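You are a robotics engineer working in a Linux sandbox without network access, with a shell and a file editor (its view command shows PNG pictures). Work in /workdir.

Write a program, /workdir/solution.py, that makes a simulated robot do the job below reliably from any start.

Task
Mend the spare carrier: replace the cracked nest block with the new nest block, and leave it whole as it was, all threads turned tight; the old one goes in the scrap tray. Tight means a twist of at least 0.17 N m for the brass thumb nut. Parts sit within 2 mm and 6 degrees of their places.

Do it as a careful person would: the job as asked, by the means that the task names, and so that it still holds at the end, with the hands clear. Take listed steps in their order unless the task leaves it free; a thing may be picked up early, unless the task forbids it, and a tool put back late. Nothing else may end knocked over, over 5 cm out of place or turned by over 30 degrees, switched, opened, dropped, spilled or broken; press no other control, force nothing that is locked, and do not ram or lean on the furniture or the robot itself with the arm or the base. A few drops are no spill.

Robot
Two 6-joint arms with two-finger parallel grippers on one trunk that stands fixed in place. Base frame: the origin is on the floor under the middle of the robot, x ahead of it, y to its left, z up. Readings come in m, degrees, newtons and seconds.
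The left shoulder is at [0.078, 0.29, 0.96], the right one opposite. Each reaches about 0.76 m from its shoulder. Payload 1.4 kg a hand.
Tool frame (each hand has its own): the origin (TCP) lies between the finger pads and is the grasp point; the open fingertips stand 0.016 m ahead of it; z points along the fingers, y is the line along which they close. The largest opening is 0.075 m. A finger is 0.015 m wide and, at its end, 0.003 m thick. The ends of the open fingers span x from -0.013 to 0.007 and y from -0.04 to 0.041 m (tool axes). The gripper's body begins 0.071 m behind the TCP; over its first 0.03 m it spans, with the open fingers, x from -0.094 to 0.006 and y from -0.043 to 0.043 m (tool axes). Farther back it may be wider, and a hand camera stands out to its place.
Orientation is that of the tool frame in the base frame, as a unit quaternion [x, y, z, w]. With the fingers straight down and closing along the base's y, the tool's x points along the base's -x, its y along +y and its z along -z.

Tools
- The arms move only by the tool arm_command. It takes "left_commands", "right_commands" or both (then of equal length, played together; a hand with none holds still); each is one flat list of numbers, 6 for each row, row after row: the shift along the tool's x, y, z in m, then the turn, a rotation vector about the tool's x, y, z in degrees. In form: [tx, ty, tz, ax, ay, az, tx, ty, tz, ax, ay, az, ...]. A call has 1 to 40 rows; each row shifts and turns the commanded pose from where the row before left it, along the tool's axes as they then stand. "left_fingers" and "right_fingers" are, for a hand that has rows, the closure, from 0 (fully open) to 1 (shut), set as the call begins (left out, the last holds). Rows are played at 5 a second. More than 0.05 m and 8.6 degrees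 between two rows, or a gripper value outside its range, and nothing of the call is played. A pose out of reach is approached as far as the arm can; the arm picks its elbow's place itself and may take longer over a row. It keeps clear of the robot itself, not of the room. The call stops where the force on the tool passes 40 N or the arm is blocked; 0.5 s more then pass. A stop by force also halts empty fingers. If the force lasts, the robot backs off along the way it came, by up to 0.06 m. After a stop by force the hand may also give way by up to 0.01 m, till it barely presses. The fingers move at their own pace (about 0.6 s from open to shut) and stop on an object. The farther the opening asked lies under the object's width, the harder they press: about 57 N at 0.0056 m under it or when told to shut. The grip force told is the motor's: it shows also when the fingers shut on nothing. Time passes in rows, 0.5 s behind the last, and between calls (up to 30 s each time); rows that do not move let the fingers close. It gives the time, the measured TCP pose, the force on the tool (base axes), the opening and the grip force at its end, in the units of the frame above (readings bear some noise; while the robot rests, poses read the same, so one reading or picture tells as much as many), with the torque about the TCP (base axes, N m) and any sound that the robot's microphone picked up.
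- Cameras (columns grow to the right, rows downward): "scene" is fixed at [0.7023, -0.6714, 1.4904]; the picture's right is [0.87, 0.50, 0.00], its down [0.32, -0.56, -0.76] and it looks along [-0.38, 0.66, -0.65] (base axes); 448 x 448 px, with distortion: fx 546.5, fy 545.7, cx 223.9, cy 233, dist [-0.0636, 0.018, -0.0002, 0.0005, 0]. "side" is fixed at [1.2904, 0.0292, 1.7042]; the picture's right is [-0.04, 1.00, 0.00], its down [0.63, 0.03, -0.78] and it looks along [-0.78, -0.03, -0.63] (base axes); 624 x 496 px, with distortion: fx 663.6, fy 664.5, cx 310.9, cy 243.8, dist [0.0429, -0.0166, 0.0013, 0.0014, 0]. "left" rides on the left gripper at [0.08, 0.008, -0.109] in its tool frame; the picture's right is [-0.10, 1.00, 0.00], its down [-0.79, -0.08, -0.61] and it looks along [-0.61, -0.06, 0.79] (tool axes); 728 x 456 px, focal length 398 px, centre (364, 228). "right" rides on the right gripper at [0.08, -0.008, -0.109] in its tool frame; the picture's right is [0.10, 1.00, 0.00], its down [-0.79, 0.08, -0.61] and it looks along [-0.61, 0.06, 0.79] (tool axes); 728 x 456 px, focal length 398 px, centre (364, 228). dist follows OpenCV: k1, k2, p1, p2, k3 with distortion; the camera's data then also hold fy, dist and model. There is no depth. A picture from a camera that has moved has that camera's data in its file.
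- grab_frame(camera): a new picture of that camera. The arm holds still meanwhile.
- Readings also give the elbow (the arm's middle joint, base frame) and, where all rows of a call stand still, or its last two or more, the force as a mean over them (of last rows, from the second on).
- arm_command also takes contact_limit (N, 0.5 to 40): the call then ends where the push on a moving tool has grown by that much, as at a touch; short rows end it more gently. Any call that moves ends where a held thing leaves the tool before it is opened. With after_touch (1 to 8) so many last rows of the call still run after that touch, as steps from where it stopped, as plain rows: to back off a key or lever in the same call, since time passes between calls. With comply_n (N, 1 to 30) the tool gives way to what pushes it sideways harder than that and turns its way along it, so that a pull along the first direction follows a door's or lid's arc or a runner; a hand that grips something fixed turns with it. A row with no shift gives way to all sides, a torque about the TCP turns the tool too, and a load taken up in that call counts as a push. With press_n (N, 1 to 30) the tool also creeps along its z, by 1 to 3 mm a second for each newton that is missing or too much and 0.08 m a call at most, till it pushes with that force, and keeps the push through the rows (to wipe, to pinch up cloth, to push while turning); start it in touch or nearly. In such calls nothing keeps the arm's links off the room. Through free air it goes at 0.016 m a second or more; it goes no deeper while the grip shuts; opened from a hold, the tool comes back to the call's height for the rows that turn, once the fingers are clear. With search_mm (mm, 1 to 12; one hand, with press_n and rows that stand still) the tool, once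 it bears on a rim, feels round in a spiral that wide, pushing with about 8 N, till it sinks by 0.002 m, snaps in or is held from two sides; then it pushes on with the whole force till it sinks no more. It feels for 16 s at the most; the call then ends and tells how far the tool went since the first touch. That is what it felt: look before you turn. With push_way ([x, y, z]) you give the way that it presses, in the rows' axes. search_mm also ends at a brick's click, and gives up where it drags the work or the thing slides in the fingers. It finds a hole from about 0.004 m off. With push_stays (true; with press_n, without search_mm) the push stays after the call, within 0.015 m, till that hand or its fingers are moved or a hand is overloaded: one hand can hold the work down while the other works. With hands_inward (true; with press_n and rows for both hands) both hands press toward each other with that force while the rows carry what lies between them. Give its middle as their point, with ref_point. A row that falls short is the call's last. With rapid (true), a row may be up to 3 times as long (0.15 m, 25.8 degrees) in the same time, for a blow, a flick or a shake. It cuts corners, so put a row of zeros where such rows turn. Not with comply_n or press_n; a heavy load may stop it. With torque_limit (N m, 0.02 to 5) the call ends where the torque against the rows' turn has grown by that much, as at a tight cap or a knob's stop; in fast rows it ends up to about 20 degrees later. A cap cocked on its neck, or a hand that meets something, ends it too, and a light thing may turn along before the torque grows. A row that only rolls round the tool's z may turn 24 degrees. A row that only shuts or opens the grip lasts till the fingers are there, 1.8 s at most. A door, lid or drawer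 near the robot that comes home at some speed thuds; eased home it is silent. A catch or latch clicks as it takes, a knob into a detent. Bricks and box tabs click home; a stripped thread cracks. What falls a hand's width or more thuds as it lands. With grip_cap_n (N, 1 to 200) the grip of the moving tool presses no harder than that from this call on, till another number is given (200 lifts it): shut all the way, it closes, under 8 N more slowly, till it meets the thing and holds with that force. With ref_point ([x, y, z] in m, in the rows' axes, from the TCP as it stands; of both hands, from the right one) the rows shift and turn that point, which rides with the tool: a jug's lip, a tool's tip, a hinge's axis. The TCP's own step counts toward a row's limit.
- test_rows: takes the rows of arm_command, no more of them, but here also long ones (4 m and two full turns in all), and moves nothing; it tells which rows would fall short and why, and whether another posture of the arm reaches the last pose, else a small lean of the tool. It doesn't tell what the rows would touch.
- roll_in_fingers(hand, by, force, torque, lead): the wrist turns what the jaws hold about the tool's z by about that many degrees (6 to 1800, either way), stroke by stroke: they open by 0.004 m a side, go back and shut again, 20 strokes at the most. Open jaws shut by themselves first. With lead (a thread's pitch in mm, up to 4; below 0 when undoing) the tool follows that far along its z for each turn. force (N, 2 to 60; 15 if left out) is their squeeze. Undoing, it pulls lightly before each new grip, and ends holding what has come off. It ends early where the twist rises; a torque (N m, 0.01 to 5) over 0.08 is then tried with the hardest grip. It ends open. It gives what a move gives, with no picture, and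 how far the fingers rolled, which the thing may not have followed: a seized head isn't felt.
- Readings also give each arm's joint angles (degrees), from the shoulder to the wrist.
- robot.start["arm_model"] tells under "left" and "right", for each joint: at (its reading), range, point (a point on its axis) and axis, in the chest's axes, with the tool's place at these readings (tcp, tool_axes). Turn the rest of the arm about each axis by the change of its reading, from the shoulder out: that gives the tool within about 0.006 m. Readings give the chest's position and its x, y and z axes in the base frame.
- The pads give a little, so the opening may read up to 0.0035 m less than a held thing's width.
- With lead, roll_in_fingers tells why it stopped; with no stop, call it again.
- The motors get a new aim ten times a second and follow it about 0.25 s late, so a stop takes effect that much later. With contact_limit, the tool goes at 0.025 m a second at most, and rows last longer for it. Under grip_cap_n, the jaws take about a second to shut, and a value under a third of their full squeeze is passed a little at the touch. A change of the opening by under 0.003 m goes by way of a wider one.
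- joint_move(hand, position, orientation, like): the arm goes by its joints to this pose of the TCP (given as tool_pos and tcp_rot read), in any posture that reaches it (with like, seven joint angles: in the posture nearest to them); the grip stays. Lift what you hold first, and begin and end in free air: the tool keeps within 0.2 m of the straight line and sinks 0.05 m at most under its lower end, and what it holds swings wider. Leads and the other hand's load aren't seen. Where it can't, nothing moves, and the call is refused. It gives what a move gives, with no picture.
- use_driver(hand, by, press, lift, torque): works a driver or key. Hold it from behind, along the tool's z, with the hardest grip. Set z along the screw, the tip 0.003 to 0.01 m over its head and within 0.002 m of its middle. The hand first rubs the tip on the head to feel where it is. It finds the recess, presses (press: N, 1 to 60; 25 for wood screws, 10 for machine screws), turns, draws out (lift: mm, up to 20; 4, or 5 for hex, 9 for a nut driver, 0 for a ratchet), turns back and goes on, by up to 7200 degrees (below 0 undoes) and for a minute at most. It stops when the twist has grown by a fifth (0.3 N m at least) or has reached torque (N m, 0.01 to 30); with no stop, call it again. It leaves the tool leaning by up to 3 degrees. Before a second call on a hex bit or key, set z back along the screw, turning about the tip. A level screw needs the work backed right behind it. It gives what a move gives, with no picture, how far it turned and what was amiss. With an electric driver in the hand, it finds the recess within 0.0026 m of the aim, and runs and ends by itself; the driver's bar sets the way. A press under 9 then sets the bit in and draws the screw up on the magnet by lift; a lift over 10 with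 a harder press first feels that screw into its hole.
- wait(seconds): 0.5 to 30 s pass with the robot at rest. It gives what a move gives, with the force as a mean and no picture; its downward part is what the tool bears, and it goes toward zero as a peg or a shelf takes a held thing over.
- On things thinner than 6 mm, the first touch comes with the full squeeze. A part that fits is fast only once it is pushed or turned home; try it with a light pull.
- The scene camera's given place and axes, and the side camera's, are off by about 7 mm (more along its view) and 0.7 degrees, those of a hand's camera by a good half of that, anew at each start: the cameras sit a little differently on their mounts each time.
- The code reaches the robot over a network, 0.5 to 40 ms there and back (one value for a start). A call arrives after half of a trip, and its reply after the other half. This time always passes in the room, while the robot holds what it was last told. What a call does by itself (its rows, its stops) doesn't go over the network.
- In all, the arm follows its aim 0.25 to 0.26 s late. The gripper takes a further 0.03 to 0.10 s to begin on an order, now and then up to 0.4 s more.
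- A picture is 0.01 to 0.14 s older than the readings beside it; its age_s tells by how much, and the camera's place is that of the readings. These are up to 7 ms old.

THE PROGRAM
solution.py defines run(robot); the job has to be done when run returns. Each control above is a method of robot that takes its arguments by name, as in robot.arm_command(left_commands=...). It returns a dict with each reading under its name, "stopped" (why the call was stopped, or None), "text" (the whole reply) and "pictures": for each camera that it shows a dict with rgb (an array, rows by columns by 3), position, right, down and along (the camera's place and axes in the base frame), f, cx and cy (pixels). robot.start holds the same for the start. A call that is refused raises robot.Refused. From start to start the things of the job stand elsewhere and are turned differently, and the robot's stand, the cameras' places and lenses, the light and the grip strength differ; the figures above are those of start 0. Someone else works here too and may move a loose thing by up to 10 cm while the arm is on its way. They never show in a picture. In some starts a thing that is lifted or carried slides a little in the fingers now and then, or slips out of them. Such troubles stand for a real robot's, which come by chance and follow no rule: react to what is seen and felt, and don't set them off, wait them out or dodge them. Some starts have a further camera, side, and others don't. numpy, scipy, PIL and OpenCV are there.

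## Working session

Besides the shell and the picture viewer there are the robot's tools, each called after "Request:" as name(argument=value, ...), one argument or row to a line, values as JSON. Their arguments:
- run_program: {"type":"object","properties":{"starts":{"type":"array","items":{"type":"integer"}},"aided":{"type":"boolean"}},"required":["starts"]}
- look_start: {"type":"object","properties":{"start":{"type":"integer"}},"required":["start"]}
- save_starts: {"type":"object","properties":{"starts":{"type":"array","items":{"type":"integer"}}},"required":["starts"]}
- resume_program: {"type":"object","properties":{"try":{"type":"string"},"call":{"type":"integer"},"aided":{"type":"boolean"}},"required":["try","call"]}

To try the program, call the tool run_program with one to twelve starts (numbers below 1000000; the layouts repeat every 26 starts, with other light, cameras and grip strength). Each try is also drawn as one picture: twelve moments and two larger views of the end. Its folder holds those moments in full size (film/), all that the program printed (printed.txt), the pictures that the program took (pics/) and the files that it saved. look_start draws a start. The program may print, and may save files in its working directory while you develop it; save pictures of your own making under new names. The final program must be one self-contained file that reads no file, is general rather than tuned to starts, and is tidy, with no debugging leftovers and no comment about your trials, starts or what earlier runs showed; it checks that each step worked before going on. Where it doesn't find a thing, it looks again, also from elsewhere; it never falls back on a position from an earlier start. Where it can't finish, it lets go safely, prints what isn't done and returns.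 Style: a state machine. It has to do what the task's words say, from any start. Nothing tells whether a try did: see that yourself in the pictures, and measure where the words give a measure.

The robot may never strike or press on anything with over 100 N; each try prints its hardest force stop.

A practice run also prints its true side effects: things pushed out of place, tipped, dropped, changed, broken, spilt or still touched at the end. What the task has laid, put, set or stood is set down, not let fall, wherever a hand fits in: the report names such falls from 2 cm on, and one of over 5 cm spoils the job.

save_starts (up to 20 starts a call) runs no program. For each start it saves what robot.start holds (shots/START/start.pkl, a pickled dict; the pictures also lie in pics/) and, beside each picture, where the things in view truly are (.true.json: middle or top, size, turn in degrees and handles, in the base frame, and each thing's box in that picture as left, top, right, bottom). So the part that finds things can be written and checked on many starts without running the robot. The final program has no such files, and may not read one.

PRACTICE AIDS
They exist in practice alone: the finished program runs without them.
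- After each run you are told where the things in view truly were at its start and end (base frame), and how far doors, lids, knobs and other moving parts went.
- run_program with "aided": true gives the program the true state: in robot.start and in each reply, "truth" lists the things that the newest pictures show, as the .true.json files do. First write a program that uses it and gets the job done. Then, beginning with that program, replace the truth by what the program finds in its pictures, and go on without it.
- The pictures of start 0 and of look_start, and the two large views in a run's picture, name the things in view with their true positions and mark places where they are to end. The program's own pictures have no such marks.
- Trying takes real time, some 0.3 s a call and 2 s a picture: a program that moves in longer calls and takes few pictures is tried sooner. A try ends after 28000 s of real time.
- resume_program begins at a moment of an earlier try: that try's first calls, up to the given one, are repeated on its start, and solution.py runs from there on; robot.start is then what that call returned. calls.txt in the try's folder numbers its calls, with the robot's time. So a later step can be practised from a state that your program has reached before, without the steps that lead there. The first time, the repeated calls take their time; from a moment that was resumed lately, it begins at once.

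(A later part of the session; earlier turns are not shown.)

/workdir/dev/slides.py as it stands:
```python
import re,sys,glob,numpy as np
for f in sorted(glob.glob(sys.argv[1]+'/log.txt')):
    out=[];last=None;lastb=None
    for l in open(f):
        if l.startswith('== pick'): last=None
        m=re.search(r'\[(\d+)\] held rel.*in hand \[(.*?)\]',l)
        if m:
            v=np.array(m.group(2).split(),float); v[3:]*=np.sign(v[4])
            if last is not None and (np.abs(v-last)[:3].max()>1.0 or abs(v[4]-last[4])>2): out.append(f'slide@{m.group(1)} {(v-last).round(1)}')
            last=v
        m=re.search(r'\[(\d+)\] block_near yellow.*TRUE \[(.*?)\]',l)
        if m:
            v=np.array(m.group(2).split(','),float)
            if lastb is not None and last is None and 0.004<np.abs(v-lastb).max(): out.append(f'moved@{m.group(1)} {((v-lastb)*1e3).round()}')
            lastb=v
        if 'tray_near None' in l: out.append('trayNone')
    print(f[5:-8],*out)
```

Request:
run_program(
  starts=[119,120,121,122,123,124,125,127,105,116,118,104],
  aided=true,
)

```text
start 119: the program ran to its end; ended at 399 s after 304 calls; force stops 0; side effects: none; picture: runs/032_start119/film.png
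truly, at the start (base frame, m): new nest block middle [0.518, 0.165, 0.819], turned -109.0 degrees; strap clamp middle [0.468, 0.012, 0.838], turned -90.0 degrees; strap clamp middle [0.468, -0.092, 0.838], turned -90.0 degrees; brass thumb nut middle [0.468, 0.012, 0.851], turned -90.0 degrees; brass thumb nut middle [0.468, -0.092, 0.851], turned -90.0 degrees; cracked nest block middle [0.468, -0.04, 0.836], turned -90.0 degrees; scrap tray top [0.468, -0.25, 0.804], turned -90.0 degrees; scrap tray middle [0.468, -0.25, 0.816], turned -90.0 degrees; spare carrier middle [0.468, -0.04, 0.828], turned -90.0 degrees; spare part tray middle [0.514, 0.166, 0.804], turned -109.0 degrees; timer dial middle [0.644, -0.13, 0.859], turned to -60.0 degrees (shut -60.0, open 60.0); start button middle [0.642, -0.225, 0.853], slid to -0.0 (shut 0.0, open 0.003); emergency stop button middle [0.66, 0.178, 0.881], slid to 0.0 (shut 0.0, open 0.007)
truly, at the end (base frame, m): new nest block middle [0.467, -0.041, 0.836], turned -90.0 degrees; strap clamp middle [0.467, 0.012, 0.828], turned -1.0 degrees; strap clamp middle [0.467, -0.093, 0.828], turned -178.0 degrees; brass thumb nut middle [0.467, 0.012, 0.856], turned 7.0 degrees; brass thumb nut middle [0.467, -0.092, 0.856], turned 6.0 degrees; cracked nest block middle [0.466, -0.252, 0.818], turned -90.0 degrees; scrap tray top [0.468, -0.25, 0.804], turned -90.0 degrees; spare carrier middle [0.467, -0.04, 0.828], turned -90.0 degrees; timer dial middle [0.644, -0.13, 0.859], turned to -60.0 degrees (shut -60.0, open 60.0); scrap tray middle [0.468, -0.25, 0.816], turned -90.0 degrees; spare part tray middle [0.514, 0.166, 0.804], turned -109.0 degrees; red reject box middle [0.684, -0.025, 0.817], turned -93.0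 degrees; start button middle [0.642, -0.225, 0.853], slid to -0.0 (shut 0.0, open 0.003); green pass box middle [0.68, 0.075, 0.817], turned -88.0 degrees; emergency stop button middle [0.66, 0.178, 0.881], slid to 0.0 (shut 0.0, open 0.007); curing box middle [0.715, -0.175, 0.828], turned -90.0 degrees
truly, parts that move: timer dial turns from -60 (shut) to 60 (open) degrees: -60 at the start, -60 to -60 on the way, -60 at the end; start button slides from 0 (shut) to 3 (open) mm: -0 at the start, -0 to -0 on the way, -0 at the end; emergency stop button slides from 0 (shut) to 7 (open) mm: 0 at the start, 0 to 0 on the way, 0 at the end; trim dial turns from -90 (shut) to 90 (open) degrees: 0 at the start, 0 to 0 on the way, 0 at the end; feed button slides from 0 (shut) to 3 (open) mm: -0 at the start, -0 to -0 on the way, -0 at the end; return button slides from 0 (shut) to 3 (open) mm: -0 at the start, -0 to -0 on the way, -0 at the end; main switch turns from 0 (shut) to 90 (open) degrees: 90 at the start, 90 to 90 on the way, 90 at the end; nest switch turns from 0 (shut) to 90 (open) degrees: 0 at the start, 0 to 0 on the way, 0 at the end
swing_out: the carrier has moved

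start 120: the program ran to its end; ended at 429 s after 305 calls; force stops 0; side effects: none; picture: runs/032_start120/film.png
truly, at the start (base frame, m): new nest block middle [0.566, 0.299, 0.814], turned 119.0 degrees; strap clamp middle [0.468, 0.112, 0.838], turned -90.0 degrees; strap clamp middle [0.468, 0.008, 0.838], turned -90.0 degrees; brass thumb nut middle [0.468, 0.112, 0.851], turned -90.0 degrees; brass thumb nut middle [0.468, 0.008, 0.851], turned -90.0 degrees; cracked nest block middle [0.468, 0.06, 0.836], turned -90.0 degrees; scrap tray top [0.468, -0.15, 0.804], turned -90.0 degrees; scrap tray middle [0.468, -0.15, 0.816], turned -90.0 degrees; spare carrier middle [0.468, 0.06, 0.828], turned -90.0 degrees; spare part tray middle [0.468, 0.265, 0.804], turned -90.0 degrees; start button middle [0.642, -0.125, 0.853], slid to -0.0 (shut 0.0, open 0.003); timer dial middle [0.644, -0.03, 0.859], turned to -60.0 degrees (shut -60.0, open 60.0); curing box cord middle [0.771, -0.202, 0.823]; curing box middle [0.715, -0.075, 0.828], turned -90.0 degrees; emergency stop button middle [0.66, 0.278, 0.881], slid to 0.0 (shut 0.0, open 0.007); curing box lid middle [0.749, -0.075, 0.884], turned to -0.0 degrees (shut 0.0, open 105.0)
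truly, at the end (base frame, m): new nest block middle [0.467, 0.06, 0.836], turned 90.0 degrees; strap clamp middle [0.468, 0.112, 0.828], turned 0.0 degrees; strap clamp middle [0.467, 0.008, 0.828], turned -178.0 degrees; brass thumb nut middle [0.467, 0.112, 0.856], turned 23.0 degrees; brass thumb nut middle [0.467, 0.008, 0.856], turned -40.0 degrees; cracked nest block middle [0.464, -0.151, 0.818], turned -90.0 degrees; scrap tray top [0.468, -0.15, 0.804], turned -90.0 degrees; spare carrier middle [0.467, 0.06, 0.828], turned -90.0 degrees; timer dial middle [0.644, -0.03, 0.859], turned to -60.0 degrees (shut -60.0, open 60.0); scrap tray middle [0.468, -0.15, 0.816], turned -90.0 degrees; spare part tray middle [0.468, 0.265, 0.804], turned -90.0 degrees; red reject box middle [0.684, 0.075, 0.817], turned -93.0 degrees; start button middle [0.642, -0.125, 0.853], slid to -0.0 (shut 0.0, open 0.003); green pass box middle [0.68, 0.175, 0.817], turned -88.0 degrees; emergency stop button middle [0.66, 0.278, 0.881], slid to 0.0 (shut 0.0, open 0.007); curing box middle [0.715, -0.075, 0.828], turned -90.0 degrees
truly, parts that move: start button slides from 0 (shut) to 3 (open) mm: -0 at the start, -0 to -0 on the way, -0 at the end; timer dial turns from -60 (shut) to 60 (open) degrees: -60 at the start, -60 to -60 on the way, -60 at the end; emergency stop button slides from 0 (shut) to 7 (open) mm: 0 at the start, 0 to 0 on the way, 0 at the end; curing box lid turns from 0 (shut) to 105 (open) degrees: -0 at the start, -0 to -0 on the way, -0 at the end; test button slides from 0 (shut) to 3 (open) mm: -0 at the start, -0 to -0 on the way, -0 at the end; return button slides from 0 (shut) to 3 (open) mm: -0 at the start, -0 to -0 on the way, -0 at the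 end; store button slides from 0 (shut) to 3 (open) mm: -0 at the start, -0 to -0 on the way, -0 at the end; feed button slides from 0 (shut) to 3 (open) mm: -0 at the start, -0 to -0 on the way, -0 at the end
pick: the left arm stopped short: stopped in row 11 (left hand): the held thing left the tool; the commanded pose is now the measured one
seat: the carrier has moved

start 121: the program ran to its end; ended at 366 s after 250 calls; force stops 0; side effects: none; picture: runs/032_start121/film.png
truly, at the start (base frame, m): new nest block middle [0.456, 0.277, 0.819], turned 24.0 degrees; strap clamp middle [0.418, 0.112, 0.838], turned -90.0 degrees; strap clamp middle [0.418, 0.008, 0.838], turned -90.0 degrees; brass thumb nut middle [0.418, 0.112, 0.851], turned -90.0 degrees; brass thumb nut middle [0.418, 0.008, 0.851], turned -90.0 degrees; cracked nest block middle [0.418, 0.06, 0.836], turned -90.0 degrees; scrap tray top [0.418, -0.15, 0.804], turned -90.0 degrees; spare part tray middle [0.475, 0.276, 0.804], turned -73.0 degrees; scrap tray middle [0.418, -0.15, 0.816], turned -90.0 degrees; spare carrier middle [0.418, 0.06, 0.828], turned -90.0 degrees; emergency stop button middle [0.61, 0.278, 0.881], slid to 0.0 (shut 0.0, open 0.007); feed button middle [0.594, 0.345, 0.855], slid to -0.0 (shut 0.0, open 0.003); return button middle [0.594, 0.398, 0.855], slid to -0.0 (shut 0.0, open 0.003); green pass box middle [0.63, 0.175, 0.817], turned -88.0 degrees; timer dial middle [0.594, -0.03, 0.859], turned to -60.0 degrees (shut -60.0, open 60.0); start button middle [0.592, -0.125, 0.853], slid to -0.0 (shut 0.0, open 0.003)
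truly, at the end (base frame, m): new nest block middle [0.417, 0.06, 0.836], turned 89.0 degrees; strap clamp middle [0.416, 0.112, 0.828], turned -2.0 degrees; strap clamp middle [0.416, 0.007, 0.828], turned -179.0 degrees; brass thumb nut middle [0.417, 0.112, 0.856], turned 15.0 degrees; brass thumb nut middle [0.417, 0.008, 0.856], turned 10.0 degrees; cracked nest block middle [0.412, -0.15, 0.818], turned -91.0 degrees; scrap tray top [0.418, -0.15, 0.804], turned -90.0 degrees; spare carrier middle [0.417, 0.06, 0.828], turned -90.0 degrees; timer dial middle [0.594, -0.03, 0.859], turned to -60.0 degrees (shut -60.0, open 60.0); scrap tray middle [0.418, -0.15, 0.816], turned -90.0 degrees; spare part tray middle [0.475, 0.276, 0.804], turned -73.0 degrees; red reject box middle [0.634, 0.075, 0.817], turned -93.0 degrees; start button middle [0.592, -0.125, 0.853], slid to -0.0 (shut 0.0, open 0.003); green pass box middle [0.63, 0.175, 0.817], turned -88.0 degrees; emergency stop button middle [0.61, 0.278, 0.881], slid to 0.0 (shut 0.0, open 0.007); curing box middle [0.665, -0.075, 0.828], turned -90.0 degrees
truly, parts that move: emergency stop button slides from 0 (shut) to 7 (open) mm: 0 at the start, 0 to 0 on the way, 0 at the end; feed button slides from 0 (shut) to 3 (open) mm: -0 at the start, -0 to -0 on the way, -0 at the end; return button slides from 0 (shut) to 3 (open) mm: -0 at the start, -0 to -0 on the way, -0 at the end; timer dial turns from -60 (shut) to 60 (open) degrees: -60 at the start, -60 to -60 on the way, -60 at the end; start button slides from 0 (shut) to 3 (open) mm: -0 at the start, -0 to -0 on the way, -0 at the end; test button slides from 0 (shut) to 3 (open) mm: -0 at the start, -0 to -0 on the way, -0 at the end; store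 button slides from 0 (shut) to 3 (open) mm: -0 at the start, -0 to -0 on the way, -0 at the end; trim dial turns from -90 (shut) to 90 (open) degrees: 0 at the start, 0 to 0 on the way, 0 at the end
seat: the carrier has moved

start 122: the program ran to its end; ended at 354 s after 241 calls; force stops 0; side effects: none; picture: runs/032_start122/film.png
truly, at the start (base frame, m): new nest block middle [0.464, 0.21, 0.819], turned -10.0 degrees; strap clamp middle [0.418, 0.012, 0.838], turned -90.0 degrees; strap clamp middle [0.418, -0.092, 0.838], turned -90.0 degrees; brass thumb nut middle [0.418, 0.012, 0.851], turned -90.0 degrees; brass thumb nut middle [0.418, -0.092, 0.851], turned -90.0 degrees; cracked nest block middle [0.418, -0.04, 0.836], turned -90.0 degrees; scrap tray top [0.418, -0.25, 0.804], turned -90.0 degrees; scrap tray middle [0.418, -0.25, 0.816], turned -90.0 degrees; spare carrier middle [0.418, -0.04, 0.828], turned -90.0 degrees; spare part tray middle [0.474, 0.177, 0.804], turned -99.0 degrees; timer dial middle [0.594, -0.13, 0.859], turned to -60.0 degrees (shut -60.0, open 60.0); start button middle [0.592, -0.225, 0.853], slid to -0.0 (shut 0.0, open 0.003); emergency stop button middle [0.61, 0.178, 0.881], slid to 0.0 (shut 0.0, open 0.007); feed button middle [0.594, 0.245, 0.855], slid to -0.0 (shut 0.0, open 0.003); curing box middle [0.665, -0.175, 0.828], turned -90.0 degrees; red reject box middle [0.634, -0.025, 0.817], turned -93.0 degrees
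truly, at the end (base frame, m): new nest block middle [0.415, -0.04, 0.836], turned -91.0 degrees; strap clamp middle [0.415, 0.011, 0.828], turned -2.0 degrees; strap clamp middle [0.414, -0.093, 0.828], turned -180.0 degrees; brass thumb nut middle [0.416, 0.011, 0.856], turned 0.0 degrees; brass thumb nut middle [0.414, -0.093, 0.856], turned -36.0 degrees; cracked nest block middle [0.382, -0.217, 0.818], turned -90.0 degrees; scrap tray top [0.418, -0.25, 0.804], turned -90.0 degrees; spare carrier middle [0.415, -0.041, 0.828], turned -91.0 degrees; timer dial middle [0.594, -0.13, 0.859], turned to -60.0 degrees (shut -60.0, open 60.0); scrap tray middle [0.418, -0.25, 0.816], turned -90.0 degrees; spare part tray middle [0.474, 0.177, 0.804], turned -99.0 degrees; red reject box middle [0.634, -0.025, 0.817], turned -93.0 degrees; start button middle [0.592, -0.225, 0.853], slid to -0.0 (shut 0.0, open 0.003); green pass box middle [0.63, 0.075, 0.817], turned -88.0 degrees; emergency stop button middle [0.61, 0.178, 0.881], slid to 0.0 (shut 0.0, open 0.007); curing box middle [0.665, -0.175, 0.828], turned -90.0 degrees
truly, parts that move: timer dial turns from -60 (shut) to 60 (open) degrees: -60 at the start, -60 to -60 on the way, -60 at the end; start button slides from 0 (shut) to 3 (open) mm: -0 at the start, -0 to -0 on the way, -0 at the end; emergency stop button slides from 0 (shut) to 7 (open) mm: 0 at the start, 0 to 0 on the way, 0 at the end; feed button slides from 0 (shut) to 3 (open) mm: -0 at the start, -0 to -0 on the way, -0 at the end; store button slides from 0 (shut) to 3 (open) mm: -0 at the start, -0 to -0 on the way, -0 at the end; trim dial turns from -90 (shut) to 90 (open) degrees: 0 at the start, 0 to 0 on the way, 0 at the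 end; test button slides from 0 (shut) to 3 (open) mm: -0 at the start, -0 to -0 on the way, -0 at the end; return button slides from 0 (shut) to 3 (open) mm: -0 at the start, -0 to -0 on the way, -0 at the end
scrap: the held thing has left

start 123: the program ran to its end; ended at 350 s after 232 calls; force stops 0; side effects: none; picture: runs/032_start123/film.png
truly, at the start (base frame, m): new nest block middle [0.371, 0.315, 0.819], turned 106.0 degrees; strap clamp middle [0.368, 0.112, 0.838], turned -90.0 degrees; strap clamp middle [0.368, 0.008, 0.838], turned -90.0 degrees; brass thumb nut middle [0.368, 0.112, 0.851], turned -90.0 degrees; brass thumb nut middle [0.368, 0.008, 0.851], turned -90.0 degrees; cracked nest block middle [0.368, 0.06, 0.836], turned -90.0 degrees; scrap tray top [0.368, -0.15, 0.804], turned -90.0 degrees; scrap tray middle [0.368, -0.15, 0.816], turned -90.0 degrees; start button middle [0.542, -0.125, 0.853], slid to -0.0 (shut 0.0, open 0.003); spare part tray middle [0.38, 0.3, 0.804], turned -64.0 degrees; spare carrier middle [0.368, 0.06, 0.828], turned -90.0 degrees; emergency stop button middle [0.56, 0.278, 0.881], slid to 0.0 (shut 0.0, open 0.007); curing box cord middle [0.671, -0.202, 0.823]; feed button middle [0.544, 0.345, 0.855], slid to -0.0 (shut 0.0, open 0.003); timer dial middle [0.544, -0.03, 0.859], turned to -60.0 degrees (shut -60.0, open 60.0); curing box middle [0.615, -0.075, 0.828], turned -90.0 degrees
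truly, at the end (base frame, m): new nest block middle [0.364, 0.062, 0.836], turned 92.0 degrees; strap clamp middle [0.363, 0.113, 0.828], turned 1.0 degrees; strap clamp middle [0.365, 0.01, 0.828], turned -176.0 degrees; brass thumb nut middle [0.362, 0.114, 0.856], turned 44.0 degrees; brass thumb nut middle [0.366, 0.01, 0.856], turned -20.0 degrees; cracked nest block middle [0.332, -0.118, 0.818], turned -91.0 degrees; scrap tray top [0.368, -0.15, 0.804], turned -90.0 degrees; spare carrier middle [0.364, 0.062, 0.828], turned -88.0 degrees; timer dial middle [0.544, -0.03, 0.859], turned to -60.0 degrees (shut -60.0, open 60.0); scrap tray middle [0.368, -0.15, 0.816], turned -90.0 degrees; red reject box middle [0.584, 0.075, 0.817], turned -93.0 degrees; spare part tray middle [0.38, 0.3, 0.804], turned -64.0 degrees; start button middle [0.542, -0.125, 0.853], slid to -0.0 (shut 0.0, open 0.003); green pass box middle [0.58, 0.175, 0.817], turned -88.0 degrees; emergency stop button middle [0.56, 0.278, 0.881], slid to 0.0 (shut 0.0, open 0.007); curing box middle [0.615, -0.075, 0.828], turned -90.0 degrees
truly, parts that move: start button slides from 0 (shut) to 3 (open) mm: -0 at the start, -0 to -0 on the way, -0 at the end; emergency stop button slides from 0 (shut) to 7 (open) mm: 0 at the start, 0 to 0 on the way, 0 at the end; feed button slides from 0 (shut) to 3 (open) mm: -0 at the start, -0 to -0 on the way, -0 at the end; timer dial turns from -60 (shut) to 60 (open) degrees: -60 at the start, -60 to -60 on the way, -60 at the end; curing box lid turns from 0 (shut) to 105 (open) degrees: -0 at the start, -0 to -0 on the way, -0 at the end; test button slides from 0 (shut) to 3 (open) mm: -0 at the start, -0 to -0 on the way, -0 at the end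; return button slides from 0 (shut) to 3 (open) mm: -0 at the start, -0 to -0 on the way, -0 at the end; store button slides from 0 (shut) to 3 (open) mm: -0 at the start, -0 to -0 on the way, -0 at the end
scrap: the held thing has left

start 124: the program ran to its end; ended at 353 s after 254 calls; force stops 0; side effects: none; picture: runs/032_start124/film.png
truly, at the start (base frame, m): new nest block middle [0.386, 0.196, 0.819], turned -90.0 degrees; strap clamp middle [0.418, 0.012, 0.838], turned -90.0 degrees; strap clamp middle [0.418, -0.092, 0.838], turned -90.0 degrees; brass thumb nut middle [0.418, 0.012, 0.851], turned -90.0 degrees; brass thumb nut middle [0.418, -0.092, 0.851], turned -90.0 degrees; cracked nest block middle [0.418, -0.04, 0.836], turned -90.0 degrees; scrap tray top [0.418, -0.25, 0.804], turned -90.0 degrees; spare carrier middle [0.418, -0.04, 0.828], turned -90.0 degrees; scrap tray middle [0.418, -0.25, 0.816], turned -90.0 degrees; spare part tray middle [0.382, 0.196, 0.804], turned -90.0 degrees; timer dial middle [0.594, -0.13, 0.859], turned to -60.0 degrees (shut -60.0, open 60.0); start button middle [0.592, -0.225, 0.853], slid to -0.0 (shut 0.0, open 0.003); emergency stop button middle [0.61, 0.178, 0.881], slid to 0.0 (shut 0.0, open 0.007); feed button middle [0.594, 0.245, 0.855], slid to -0.0 (shut 0.0, open 0.003); red reject box middle [0.634, -0.025, 0.817], turned -93.0 degrees; curing box middle [0.665, -0.175, 0.828], turned -90.0 degrees
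truly, at the end (base frame, m): new nest block middle [0.418, -0.041, 0.836], turned -90.0 degrees; strap clamp middle [0.417, 0.012, 0.828], turned -2.0 degrees; strap clamp middle [0.417, -0.093, 0.828], turned -179.0 degrees; brass thumb nut middle [0.417, 0.012, 0.856], turned -5.0 degrees; brass thumb nut middle [0.417, -0.092, 0.856], turned -7.0 degrees; cracked nest block middle [0.412, -0.25, 0.818], turned -91.0 degrees; scrap tray top [0.418, -0.25, 0.804], turned -90.0 degrees; spare carrier middle [0.417, -0.04, 0.828], turned -90.0 degrees; timer dial middle [0.594, -0.13, 0.859], turned to -60.0 degrees (shut -60.0, open 60.0); scrap tray middle [0.418, -0.25, 0.816], turned -90.0 degrees; spare part tray middle [0.382, 0.196, 0.804], turned -90.0 degrees; red reject box middle [0.634, -0.025, 0.817], turned -93.0 degrees; start button middle [0.592, -0.225, 0.853], slid to -0.0 (shut 0.0, open 0.003); green pass box middle [0.63, 0.075, 0.817], turned -88.0 degrees; emergency stop button middle [0.61, 0.178, 0.881], slid to 0.0 (shut 0.0, open 0.007); curing box middle [0.665, -0.175, 0.828], turned -90.0 degrees
truly, parts that move: timer dial turns from -60 (shut) to 60 (open) degrees: -60 at the start, -60 to -60 on the way, -60 at the end; start button slides from 0 (shut) to 3 (open) mm: -0 at the start, -0 to -0 on the way, -0 at the end; emergency stop button slides from 0 (shut) to 7 (open) mm: 0 at the start, 0 to 0 on the way, 0 at the end; feed button slides from 0 (shut) to 3 (open) mm: -0 at the start, -0 to -0 on the way, -0 at the end; store button slides from 0 (shut) to 3 (open) mm: -0 at the start, -0 to -0 on the way, -0 at the end; test button slides from 0 (shut) to 3 (open) mm: -0 at the start, -0 to -0 on the way, -0 at the end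; trim dial turns from -90 (shut) to 90 (open) degrees: 0 at the start, 0 to 0 on the way, 0 at the end; return button slides from 0 (shut) to 3 (open) mm: -0 at the start, -0 to -0 on the way, -0 at the end

start 125: the program ran to its end; ended at 431 s after 319 calls; force stops 0; side effects: none; picture: runs/032_start125/film.png
truly, at the start (base frame, m): new nest block middle [0.516, 0.358, 0.819], turned -76.0 degrees; strap clamp middle [0.468, 0.162, 0.838], turned -90.0 degrees; strap clamp middle [0.468, 0.058, 0.838], turned -90.0 degrees; brass thumb nut middle [0.468, 0.162, 0.851], turned -90.0 degrees; brass thumb nut middle [0.468, 0.058, 0.851], turned -90.0 degrees; cracked nest block middle [0.468, 0.11, 0.836], turned -90.0 degrees; scrap tray top [0.468, -0.1, 0.804], turned -90.0 degrees; spare carrier middle [0.468, 0.11, 0.828], turned -90.0 degrees; scrap tray middle [0.468, -0.1, 0.816], turned -90.0 degrees; spare part tray middle [0.512, 0.357, 0.804], turned -76.0 degrees; start button middle [0.642, -0.075, 0.853], slid to -0.0 (shut 0.0, open 0.003); timer dial middle [0.644, 0.02, 0.859], turned to -60.0 degrees (shut -60.0, open 60.0); emergency stop button middle [0.66, 0.328, 0.881], slid to 0.0 (shut 0.0, open 0.007)
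truly, at the end (base frame, m): new nest block middle [0.468, 0.109, 0.836], turned -90.0 degrees; strap clamp middle [0.467, 0.161, 0.828], turned 2.0 degrees; strap clamp middle [0.467, 0.057, 0.828], turned -179.0 degrees; brass thumb nut middle [0.467, 0.162, 0.856], turned 3.0 degrees; brass thumb nut middle [0.468, 0.058, 0.856], turned 13.0 degrees; cracked nest block middle [0.482, -0.102, 0.818], turned -91.0 degrees; scrap tray top [0.487, -0.1, 0.804], turned -98.0 degrees; spare carrier middle [0.467, 0.11, 0.828], turned -90.0 degrees; timer dial middle [0.644, 0.02, 0.859], turned to -60.0 degrees (shut -60.0, open 60.0); scrap tray middle [0.487, -0.1, 0.816], turned -98.0 degrees; red reject box middle [0.684, 0.125, 0.817], turned -93.0 degrees; start button middle [0.642, -0.075, 0.853], slid to -0.0 (shut 0.0, open 0.003); spare part tray middle [0.512, 0.357, 0.804], turned -76.0 degrees; green pass box middle [0.68, 0.225, 0.817], turned -88.0 degrees; emergency stop button middle [0.66, 0.328, 0.881], slid to 0.0 (shut 0.0, open 0.007); curing box middle [0.715, -0.025, 0.828], turned -90.0 degrees
truly, parts that move: start button slides from 0 (shut) to 3 (open) mm: -0 at the start, -0 to -0 on the way, -0 at the end; timer dial turns from -60 (shut) to 60 (open) degrees: -60 at the start, -60 to -60 on the way, -60 at the end; emergency stop button slides from 0 (shut) to 7 (open) mm: 0 at the start, 0 to 0 on the way, 0 at the end; return button slides from 0 (shut) to 3 (open) mm: -0 at the start, -0 to -0 on the way, -0 at the end; feed button slides from 0 (shut) to 3 (open) mm: -0 at the start, -0 to -0 on the way, -0 at the end; test button slides from 0 (shut) to 3 (open) mm: -0 at the start, -0 to -0 on the way, -0 at the end; store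 button slides from 0 (shut) to 3 (open) mm: -0 at the start, -0 to -0 on the way, -0 at the end; curing box lid turns from 0 (shut) to 105 (open) degrees: -0 at the start, -0 to -0 on the way, -0 at the end
scrap: the scrap tray is out of reach
scrap: the scrap tray is out of reach

start 127: the program ran to its end; ended at 378 s after 285 calls; force stops 0; side effects: none; picture: runs/032_start127/film.png
truly, at the start (base frame, m): new nest block middle [0.524, 0.158, 0.819], turned -75.0 degrees; strap clamp middle [0.468, 0.012, 0.838], turned -90.0 degrees; strap clamp middle [0.468, -0.092, 0.838], turned -90.0 degrees; brass thumb nut middle [0.468, 0.012, 0.851], turned -90.0 degrees; brass thumb nut middle [0.468, -0.092, 0.851], turned -90.0 degrees; cracked nest block middle [0.468, -0.04, 0.836], turned -90.0 degrees; scrap tray top [0.468, -0.25, 0.804], turned -90.0 degrees; scrap tray middle [0.468, -0.25, 0.816], turned -90.0 degrees; spare carrier middle [0.468, -0.04, 0.828], turned -90.0 degrees; spare part tray middle [0.521, 0.157, 0.804], turned -75.0 degrees; timer dial middle [0.644, -0.13, 0.859], turned to -60.0 degrees (shut -60.0, open 60.0); start button middle [0.642, -0.225, 0.853], slid to -0.0 (shut 0.0, open 0.003); emergency stop button middle [0.66, 0.178, 0.881], slid to 0.0 (shut 0.0, open 0.007); feed button middle [0.644, 0.245, 0.855], slid to -0.0 (shut 0.0, open 0.003)
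truly, at the end (base frame, m): new nest block middle [0.467, -0.04, 0.836], turned -90.0 degrees; strap clamp middle [0.467, 0.012, 0.828], turned -2.0 degrees; strap clamp middle [0.467, -0.092, 0.828], turned -180.0 degrees; brass thumb nut middle [0.467, 0.012, 0.856], turned 17.0 degrees; brass thumb nut middle [0.467, -0.092, 0.856], turned 11.0 degrees; cracked nest block middle [0.466, -0.25, 0.818], turned -89.0 degrees; scrap tray top [0.468, -0.25, 0.804], turned -90.0 degrees; spare carrier middle [0.467, -0.04, 0.828], turned -90.0 degrees; timer dial middle [0.644, -0.13, 0.859], turned to -60.0 degrees (shut -60.0, open 60.0); scrap tray middle [0.468, -0.25, 0.816], turned -90.0 degrees; spare part tray middle [0.521, 0.157, 0.804], turned -75.0 degrees; red reject box middle [0.684, -0.025, 0.817], turned -93.0 degrees; start button middle [0.642, -0.225, 0.853], slid to -0.0 (shut 0.0, open 0.003); green pass box middle [0.68, 0.075, 0.817], turned -88.0 degrees; emergency stop button middle [0.66, 0.178, 0.881], slid to 0.0 (shut 0.0, open 0.007); curing box middle [0.715, -0.175, 0.828], turned -90.0 degrees
truly, parts that move: timer dial turns from -60 (shut) to 60 (open) degrees: -60 at the start, -60 to -60 on the way, -60 at the end; start button slides from 0 (shut) to 3 (open) mm: -0 at the start, -0 to -0 on the way, -0 at the end; emergency stop button slides from 0 (shut) to 7 (open) mm: 0 at the start, 0 to 0 on the way, 0 at the end; feed button slides from 0 (shut) to 3 (open) mm: -0 at the start, -0 to -0 on the way, -0 at the end; test button slides from 0 (shut) to 3 (open) mm: -0 at the start, -0 to -0 on the way, -0 at the end; trim dial turns from -90 (shut) to 90 (open) degrees: 0 at the start, 0 to 0 on the way, 0 at the end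; return button slides from 0 (shut) to 3 (open) mm: -0 at the start, -0 to -0 on the way, -0 at the end; curing box lid turns from 0 (shut) to 105 (open) degrees: -0 at the start, -0 to -0 on the way, -0 at the end
pick: the block is no longer where it was

start 105: the program ran to its end; ended at 371 s after 276 calls; force stops 0; side effects: none; picture: runs/032_start105/film.png
truly, at the start (base frame, m): new nest block middle [0.364, 0.239, 0.819], turned 179.0 degrees; strap clamp middle [0.368, 0.112, 0.838], turned -90.0 degrees; strap clamp middle [0.368, 0.008, 0.838], turned -90.0 degrees; brass thumb nut middle [0.368, 0.112, 0.851], turned -90.0 degrees; brass thumb nut middle [0.368, 0.008, 0.851], turned -90.0 degrees; cracked nest block middle [0.368, 0.06, 0.836], turned -90.0 degrees; scrap tray top [0.368, -0.15, 0.804], turned -90.0 degrees; scrap tray middle [0.368, -0.15, 0.816], turned -90.0 degrees; spare carrier middle [0.368, 0.06, 0.828], turned -90.0 degrees; spare part tray middle [0.382, 0.284, 0.804], turned -91.0 degrees; emergency stop button middle [0.56, 0.278, 0.881], slid to 0.0 (shut 0.0, open 0.007); timer dial middle [0.544, -0.03, 0.859], turned to -60.0 degrees (shut -60.0, open 60.0); start button middle [0.542, -0.125, 0.853], slid to -0.0 (shut 0.0, open 0.003); feed button middle [0.544, 0.345, 0.855], slid to -0.0 (shut 0.0, open 0.003); green pass box middle [0.58, 0.175, 0.817], turned -88.0 degrees; return button middle [0.544, 0.398, 0.855], slid to -0.0 (shut 0.0, open 0.003)
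truly, at the end (base frame, m): new nest block middle [0.367, 0.06, 0.836], turned -89.0 degrees; strap clamp middle [0.365, 0.113, 0.828], turned -1.0 degrees; strap clamp middle [0.367, 0.009, 0.828], turned -178.0 degrees; brass thumb nut middle [0.366, 0.112, 0.856], turned 53.0 degrees; brass thumb nut middle [0.367, 0.008, 0.856], turned -4.0 degrees; cracked nest block middle [0.366, -0.15, 0.818], turned -91.0 degrees; scrap tray top [0.368, -0.15, 0.804], turned -90.0 degrees; spare carrier middle [0.367, 0.06, 0.828], turned -89.0 degrees; timer dial middle [0.544, -0.03, 0.859], turned to -60.0 degrees (shut -60.0, open 60.0); scrap tray middle [0.368, -0.15, 0.816], turned -90.0 degrees; spare part tray middle [0.382, 0.284, 0.804], turned -91.0 degrees; red reject box middle [0.584, 0.075, 0.817], turned -93.0 degrees; start button middle [0.542, -0.125, 0.853], slid to -0.0 (shut 0.0, open 0.003); green pass box middle [0.58, 0.175, 0.817], turned -88.0 degrees; emergency stop button middle [0.56, 0.278, 0.881], slid to 0.0 (shut 0.0, open 0.007); curing box middle [0.615, -0.075, 0.828], turned -90.0 degrees
truly, parts that move: emergency stop button slides from 0 (shut) to 7 (open) mm: 0 at the start, 0 to 0 on the way, 0 at the end; timer dial turns from -60 (shut) to 60 (open) degrees: -60 at the start, -60 to -60 on the way, -60 at the end; start button slides from 0 (shut) to 3 (open) mm: -0 at the start, -0 to -0 on the way, -0 at the end; feed button slides from 0 (shut) to 3 (open) mm: -0 at the start, -0 to -0 on the way, -0 at the end; return button slides from 0 (shut) to 3 (open) mm: -0 at the start, -0 to -0 on the way, -0 at the end; test button slides from 0 (shut) to 3 (open) mm: -0 at the start, -0 to -0 on the way, -0 at the end; store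 button slides from 0 (shut) to 3 (open) mm: -0 at the start, -0 to -0 on the way, -0 at the end; nest switch turns from 0 (shut) to 90 (open) degrees: 0 at the start, 0 to 0 on the way, 0 at the end

start 116: the program ran to its end; ended at 387 s after 284 calls; force stops 0; side effects: none; picture: runs/032_start116/film.png
truly, at the start (base frame, m): new nest block middle [0.39, 0.258, 0.819], turned -68.0 degrees; strap clamp middle [0.418, 0.062, 0.838], turned -90.0 degrees; strap clamp middle [0.418, -0.042, 0.838], turned -90.0 degrees; brass thumb nut middle [0.418, 0.062, 0.851], turned -90.0 degrees; brass thumb nut middle [0.418, -0.042, 0.851], turned -90.0 degrees; cracked nest block middle [0.418, 0.01, 0.836], turned -90.0 degrees; scrap tray top [0.418, -0.2, 0.804], turned -90.0 degrees; spare part tray middle [0.393, 0.239, 0.804], turned -104.0 degrees; spare carrier middle [0.418, 0.01, 0.828], turned -90.0 degrees; scrap tray middle [0.418, -0.2, 0.816], turned -90.0 degrees; emergency stop button middle [0.61, 0.228, 0.881], slid to 0.0 (shut 0.0, open 0.007); feed button middle [0.594, 0.295, 0.855], slid to -0.0 (shut 0.0, open 0.003); timer dial middle [0.594, -0.08, 0.859], turned to -60.0 degrees (shut -60.0, open 60.0); start button middle [0.592, -0.175, 0.853], slid to -0.0 (shut 0.0, open 0.003); green pass box middle [0.63, 0.125, 0.817], turned -88.0 degrees; return button middle [0.594, 0.348, 0.855], slid to -0.0 (shut 0.0, open 0.003)
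truly, at the end (base frame, m): new nest block middle [0.417, 0.01, 0.836], turned -90.0 degrees; strap clamp middle [0.416, 0.062, 0.828], turned -1.0 degrees; strap clamp middle [0.416, -0.043, 0.828], turned -179.0 degrees; brass thumb nut middle [0.417, 0.062, 0.856], turned 31.0 degrees; brass thumb nut middle [0.416, -0.042, 0.856], turned -7.0 degrees; cracked nest block middle [0.413, -0.203, 0.818], turned -90.0 degrees; scrap tray top [0.418, -0.2, 0.804], turned -90.0 degrees; spare carrier middle [0.416, 0.01, 0.828], turned -90.0 degrees; timer dial middle [0.594, -0.08, 0.859], turned to -60.0 degrees (shut -60.0, open 60.0); scrap tray middle [0.418, -0.2, 0.816], turned -90.0 degrees; spare part tray middle [0.393, 0.239, 0.804], turned -104.0 degrees; red reject box middle [0.634, 0.025, 0.817], turned -93.0 degrees; start button middle [0.592, -0.175, 0.853], slid to -0.0 (shut 0.0, open 0.003); green pass box middle [0.63, 0.125, 0.817], turned -88.0 degrees; emergency stop button middle [0.61, 0.228, 0.881], slid to 0.0 (shut 0.0, open 0.007); curing box middle [0.665, -0.125, 0.828], turned -90.0 degrees
truly, parts that move: emergency stop button slides from 0 (shut) to 7 (open) mm: 0 at the start, 0 to 0 on the way, 0 at the end; feed button slides from 0 (shut) to 3 (open) mm: -0 at the start, -0 to -0 on the way, -0 at the end; timer dial turns from -60 (shut) to 60 (open) degrees: -60 at the start, -60 to -60 on the way, -60 at the end; start button slides from 0 (shut) to 3 (open) mm: -0 at the start, -0 to -0 on the way, -0 at the end; return button slides from 0 (shut) to 3 (open) mm: -0 at the start, -0 to -0 on the way, -0 at the end; store button slides from 0 (shut) to 3 (open) mm: -0 at the start, -0 to -0 on the way, -0 at the end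; test button slides from 0 (shut) to 3 (open) mm: -0 at the start, -0 to -0 on the way, -0 at the end; nest switch turns from 0 (shut) to 90 (open) degrees: 0 at the start, 0 to 0 on the way, 0 at the end

start 118: the program ran to its end; ended at 981 s after 659 calls; force stops 0; side effects: none; picture: runs/032_start118/film.png
truly, at the start (base frame, m): new nest block middle [0.452, 0.301, 0.819], turned -75.0 degrees; strap clamp middle [0.418, 0.162, 0.838], turned -90.0 degrees; strap clamp middle [0.418, 0.058, 0.838], turned -90.0 degrees; brass thumb nut middle [0.418, 0.162, 0.851], turned -90.0 degrees; brass thumb nut middle [0.418, 0.058, 0.851], turned -90.0 degrees; cracked nest block middle [0.418, 0.11, 0.836], turned -90.0 degrees; scrap tray top [0.418, -0.1, 0.804], turned -90.0 degrees; scrap tray middle [0.418, -0.1, 0.816], turned -90.0 degrees; spare part tray middle [0.448, 0.3, 0.804], turned -75.0 degrees; spare carrier middle [0.418, 0.11, 0.828], turned -90.0 degrees; start button middle [0.592, -0.075, 0.853], slid to -0.0 (shut 0.0, open 0.003); emergency stop button middle [0.61, 0.328, 0.881], slid to 0.0 (shut 0.0, open 0.007); curing box cord middle [0.721, -0.152, 0.823]; feed button middle [0.594, 0.395, 0.855], slid to -0.0 (shut 0.0, open 0.003); timer dial middle [0.594, 0.02, 0.859], turned to -60.0 degrees (shut -60.0, open 60.0); green pass box middle [0.63, 0.225, 0.817], turned -88.0 degrees
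truly, at the end (base frame, m): new nest block middle [0.411, 0.114, 0.836], turned -87.0 degrees; strap clamp middle [0.408, 0.166, 0.838], turned -89.0 degrees; strap clamp middle [0.413, 0.061, 0.838], turned -88.0 degrees; brass thumb nut middle [0.408, 0.166, 0.851], turned -110.0 degrees; brass thumb nut middle [0.413, 0.062, 0.851], turned -115.0 degrees; cracked nest block middle [0.42, -0.101, 0.818], turned -90.0 degrees; scrap tray top [0.418, -0.1, 0.804], turned -90.0 degrees; spare part tray middle [0.448, 0.3, 0.804], turned -75.0 degrees; feed button middle [0.594, 0.395, 0.855], slid to -0.0 (shut 0.0, open 0.003); emergency stop button middle [0.61, 0.328, 0.881], slid to 0.0 (shut 0.0, open 0.007); spare carrier middle [0.41, 0.114, 0.828], turned -87.0 degrees
truly, parts that move: start button slides from 0 (shut) to 3 (open) mm: -0 at the start, -0 to -0 on the way, -0 at the end; emergency stop button slides from 0 (shut) to 7 (open) mm: 0 at the start, 0 to 0 on the way, 0 at the end; feed button slides from 0 (shut) to 3 (open) mm: -0 at the start, -0 to -0 on the way, -0 at the end; timer dial turns from -60 (shut) to 60 (open) degrees: -60 at the start, -60 to -60 on the way, -60 at the end; test button slides from 0 (shut) to 3 (open) mm: -0 at the start, -0 to -0 on the way, -0 at the end; store button slides from 0 (shut) to 3 (open) mm: -0 at the start, -0 to -0 on the way, -0 at the end; trim dial turns from -90 (shut) to 90 (open) degrees: 0 at the start, 0 to 0 on the way, 0 at the end; curing box lid turns from 0 (shut) to 105 (open) degrees: -0 at the start, -0 to -0 on the way, -0 at the end
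inspect: a strap lies at 9 degrees and 10 mm
The carrier is mended.

start 104: the program ran to its end; ended at 390 s after 278 calls; force stops 0; side effects: none; picture: runs/032_start104/film.png
truly, at the start (base frame, m): new nest block middle [0.453, 0.225, 0.819], turned 176.0 degrees; strap clamp middle [0.468, 0.062, 0.838], turned -90.0 degrees; strap clamp middle [0.468, -0.042, 0.838], turned -90.0 degrees; brass thumb nut middle [0.468, 0.062, 0.851], turned -90.0 degrees; brass thumb nut middle [0.468, -0.042, 0.851], turned -90.0 degrees; cracked nest block middle [0.468, 0.01, 0.836], turned -90.0 degrees; scrap tray top [0.468, -0.2, 0.804], turned -90.0 degrees; spare part tray middle [0.458, 0.194, 0.804], turned -94.0 degrees; spare carrier middle [0.468, 0.01, 0.828], turned -90.0 degrees; scrap tray middle [0.468, -0.2, 0.816], turned -90.0 degrees; emergency stop button middle [0.66, 0.228, 0.881], slid to 0.0 (shut 0.0, open 0.007); feed button middle [0.644, 0.295, 0.855], slid to -0.0 (shut 0.0, open 0.003); return button middle [0.644, 0.348, 0.855], slid to -0.0 (shut 0.0, open 0.003); green pass box middle [0.68, 0.125, 0.817], turned -88.0 degrees; timer dial middle [0.644, -0.08, 0.859], turned to -60.0 degrees (shut -60.0, open 60.0)
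truly, at the end (base frame, m): new nest block middle [0.467, 0.01, 0.836], turned -90.0 degrees; strap clamp middle [0.467, 0.061, 0.828], turned -2.0 degrees; strap clamp middle [0.467, -0.043, 0.828], turned -179.0 degrees; brass thumb nut middle [0.467, 0.062, 0.856], turned 23.0 degrees; brass thumb nut middle [0.467, -0.042, 0.856], turned 12.0 degrees; cracked nest block middle [0.466, -0.203, 0.818], turned -90.0 degrees; scrap tray top [0.468, -0.2, 0.804], turned -90.0 degrees; spare carrier middle [0.467, 0.01, 0.828], turned -90.0 degrees; spare part tray middle [0.458, 0.194, 0.804], turned -94.0 degrees; timer dial middle [0.644, -0.08, 0.859], turned to -60.0 degrees (shut -60.0, open 60.0); scrap tray middle [0.468, -0.2, 0.816], turned -90.0 degrees; red reject box middle [0.684, 0.025, 0.817], turned -93.0 degrees; start button middle [0.642, -0.175, 0.853], slid to -0.0 (shut 0.0, open 0.003); green pass box middle [0.68, 0.125, 0.817], turned -88.0 degrees; emergency stop button middle [0.66, 0.228, 0.881], slid to 0.0 (shut 0.0, open 0.007); curing box middle [0.715, -0.125, 0.828], turned -90.0 degrees
truly, parts that move: emergency stop button slides from 0 (shut) to 7 (open) mm: 0 at the start, 0 to 0 on the way, 0 at the end; feed button slides from 0 (shut) to 3 (open) mm: -0 at the start, -0 to -0 on the way, -0 at the end; return button slides from 0 (shut) to 3 (open) mm: -0 at the start, -0 to -0 on the way, -0 at the end; timer dial turns from -60 (shut) to 60 (open) degrees: -60 at the start, -60 to -60 on the way, -60 at the end; store button slides from 0 (shut) to 3 (open) mm: -0 at the start, -0 to -0 on the way, -0 at the end; test button slides from 0 (shut) to 3 (open) mm: -0 at the start, -0 to -0 on the way, -0 at the end; trim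 dial turns from -90 (shut) to 90 (open) degrees: 0 at the start, 0 to 0 on the way, 0 at the end; start button slides from 0 (shut) to 3 (open) mm: -0 at the start, -0 to -0 on the way, -0 at the end
pick: the carrier has moved
```

```bash
cd /workdir; sed -n '/FAULT/,/== pick end -1 yellow/p' runs/032_start125/log.txt | grep -v 'settle' | cut -c1-180; echo; sed -n '/== pick end -1 yellow/,/== seat/p' runs/032_start120/log.txt | head -32 | grep -v NOTE | cut -c1-180; grep -B3 '!! seat' runs/032_start120/log.txt | cut -c1-180; python3 dev/slides.py 'runs/032*'
```

```text
   FAULT before scrap
   [243] held rel [ -86.6 -201.9   14.1    0.3   -0.3   -0.3] in hand [  12.    -0.    35.3    0.3 -153.1   -0.2] TRUE [0.38, -0.09, 0.846] -90.0 tilt 1
   [243] tray_near None
   [244] tray_near [ 468.9 -104.   800. ] 2.0
   [246] held rel [ -27.1 -163.5   18.2    0.3    0.6  -44.2] in hand [  12.    -0.1   35.3    0.3 -153.2   -0.3] TRUE [0.441, -0.051, 0.852] -134.0 tilt 1
   [246] tray_near [ 485.1 -108.1  800. ] -8.9
!! scrap: the scrap tray is out of reach
== scrap end -1 brown call 246 clock 339 real 684
!! scrap: the scrap tray is out of reach
== pick end -1 brown call 250 clock 347 real 694
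   [251] tray_near [ 487. -104.  800.] -10.4
   [255] block_near brown [440.7 -55.3 826.7] rel [ -25.4 -161.5    4.7   -0.3   -0.1  -43.8] TRUE [0.443, -0.054, 0.846] -134.0 tilt 0
   plan_pick ('right', 28, np.float64(-43.81749498319769), True)
   [258] block_near brown [437.3 -54.  828.1] rel [ -28.9 -160.2    6.1   -0.5    0.2  -43.5] TRUE [0.443, -0.054, 0.846] -134.0 tilt 0
   [261] block_near brown [437.4 -54.  828.6] rel [ -28.7 -160.2    6.6   -0.4    0.5  -43.4] TRUE [0.443, -0.054, 0.846] -134.0 tilt 0
   [263] jaws 0 -> 43.2 tip [ -23.3 -166.9   24. ] F [-1.  -0.5  4. ]
   [265] held rel [ -26.6 -165.7   15.8   -0.8    0.7  -43.4] in hand [  10.4   -0.3   29.4    0.2 -151.6   -0.9] TRUE [0.443, -0.055, 0.854] -134.0 tilt 1
== scrap end -1 brown call 265 clock 368 real 726
   [267] held rel [  22.4 -217.7   20.4   -0.2    0.6   -0.7] in hand [  10.3   -0.3   29.5    0.1 -151.5   -0.8] TRUE [0.49, -0.108, 0.86] -91.0 tilt 0
   [267] tray_near [ 479.9 -100.7  800. ] -7.9
   [274] block_near brown [ 477.3 -101.1  800.1] rel [  11.2 -207.3  -21.9   -0.5    0.3   -0.3] TRUE [0.482, -0.102, 0.818] -91.0 tilt 0
== pick end -1 yellow call 274 clock 380 real 746

== pick end -1 yellow call 245 clock 346 real 740
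   [246] block_near yellow [575.1 294.5 809.6] rel [120.5 231.5 -12.4  -0.9  -1.1  27.5] TRUE [0.566, 0.299, 0.814] 119.0 tilt 0
   [250] block_near yellow [564.4 303.2 798.9] rel [109.9 240.4 -23.1   0.6  -0.2  28.6] TRUE [0.566, 0.299, 0.814] 119.0 tilt 0
   plan_pick ('left', 28, np.float64(29.19604189784771), np.True_)
   [253] block_near yellow [563.6 300.  799.5] rel [109.1 237.1 -22.5   0.5  -0.1  28.3] TRUE [0.566, 0.299, 0.814] 119.0 tilt 0
   [254] settle miss [-0.2 -0.4  2.3  0.2 -0.3 -0.4] F [-0.7  0.7  3.5]
   [255] block_near yellow [563.8 299.8 799.3] rel [109.3 237.  -22.7   0.5  -0.2  28.3] TRUE [0.566, 0.299, 0.814] 119.0 tilt 0
   [256] settle miss [-0.7 -0.5  1.   0.1  0.2 -0.2] F [1.2 0.7 3.4]
   [257] jaws 0 -> 43.3 tip [244.3 245.8  -5.9] F [1.9 0.3 4.1]
   STOP call 258 stopped in row 11 (left hand): the held thing left the tool; the commanded pose is now the measured one | clock: 366.3 left_opening: 0.0 left_finger_force: 42.6 ri
!! pick: the left arm stopped short: stopped in row 11 (left hand): the held thing left the tool; the commanded pose is now the measured one
   [259] jaws 4.0 -> 4.1 tip [243.8 246.2  35.1] F [-0.9 -0.3  0.3]
== pick end -1 yellow call 262 clock 372 real 774
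   [265] block_near yellow None TRUE [0.563, 0.3, 0.818] 112.0 tilt 13
   [265] block_near yellow None TRUE [0.563, 0.3, 0.818] 112.0 tilt 13
   [265] block_near yellow None TRUE [0.563, 0.3, 0.818] 112.0 tilt 13
   [265] block_near yellow [558.2 302.6 803.8] rel [103.7 239.9 -18.2  -1.9  13.5  21.4] TRUE [0.563, 0.3, 0.818] 112.0 tilt 13
   plan_pick ('left', 28, np.float64(22.157535617488282), np.True_)
   [268] block_near yellow [557.8 299.2 804. ] rel [103.3 236.5 -18.   -2.   13.7  21.2] TRUE [0.563, 0.3, 0.818] 112.0 tilt 13
   [270] settle miss [-0.2 -0.6 -0.7  0.1  0.1 -0.5] F [-7.3  0.6 -1.8]
   [271] block_near yellow [558.  298.4 804.3] rel [103.5 235.7 -17.7  -2.1  13.9  20.9] TRUE [0.563, 0.3, 0.818] 112.0 tilt 13
   [272] settle miss [-1.5  0.3  0.3 -0.   0.2  0. ] F [-1.   0.5  3.6]
   [273] jaws 0 -> 43.3 tip [243.3 245.   -1.3] F [-0.6  0.9  3.6]
   [275] held rel [233.5 243.8  14.3   0.1   0.6   6.3] in hand [  11.6    0.    29.4   -0.1 -151.7    0.1] TRUE [0.559, 0.296, 0.85] 112.0 tilt 0
   [277] settle miss [ 1.7  0.2  0.6 -0.  -1.2 -0.2] F [-2.9 -0.1 -3.7]
== seat end -1 yellow call 277 clock 393 real 804
   [277] settle miss [ 1.7  0.2  0.6 -0.  -1.2 -0.2] F [-2.9 -0.1 -3.7]
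== seat end -1 yellow call 277 clock 393 real 804
   [279] held rel [-56.3   0.7  13.    0.1  -1.5   0.1] in hand [  12.2    0.    31.7   -0.3 -153.6    0.3] TRUE [0.344, -0.014, 0.848] 105.0 tilt 2
!! seat: the carrier has moved
032_start104
032_start105 moved@238 [ -54. -178.   17.]
032_start116 slide@239 [ 1.1  0.1  4.1 -0.1  2.3  0. ]
032_start118 slide@230 [ 0.5 -0.1  1.7  0.   2.5  0.3]
032_start119
032_start120 trayNone moved@265 [-3.  1.  4.] slide@279 [ 0.6  0.   2.3  0.2  1.9 -0.2]
032_start121
032_start122
032_start123
032_start124 trayNone
032_start125 slide@243 [ 1.4  0.   3.6 -0.2  0.6 -0.1] trayNone
032_start127
```

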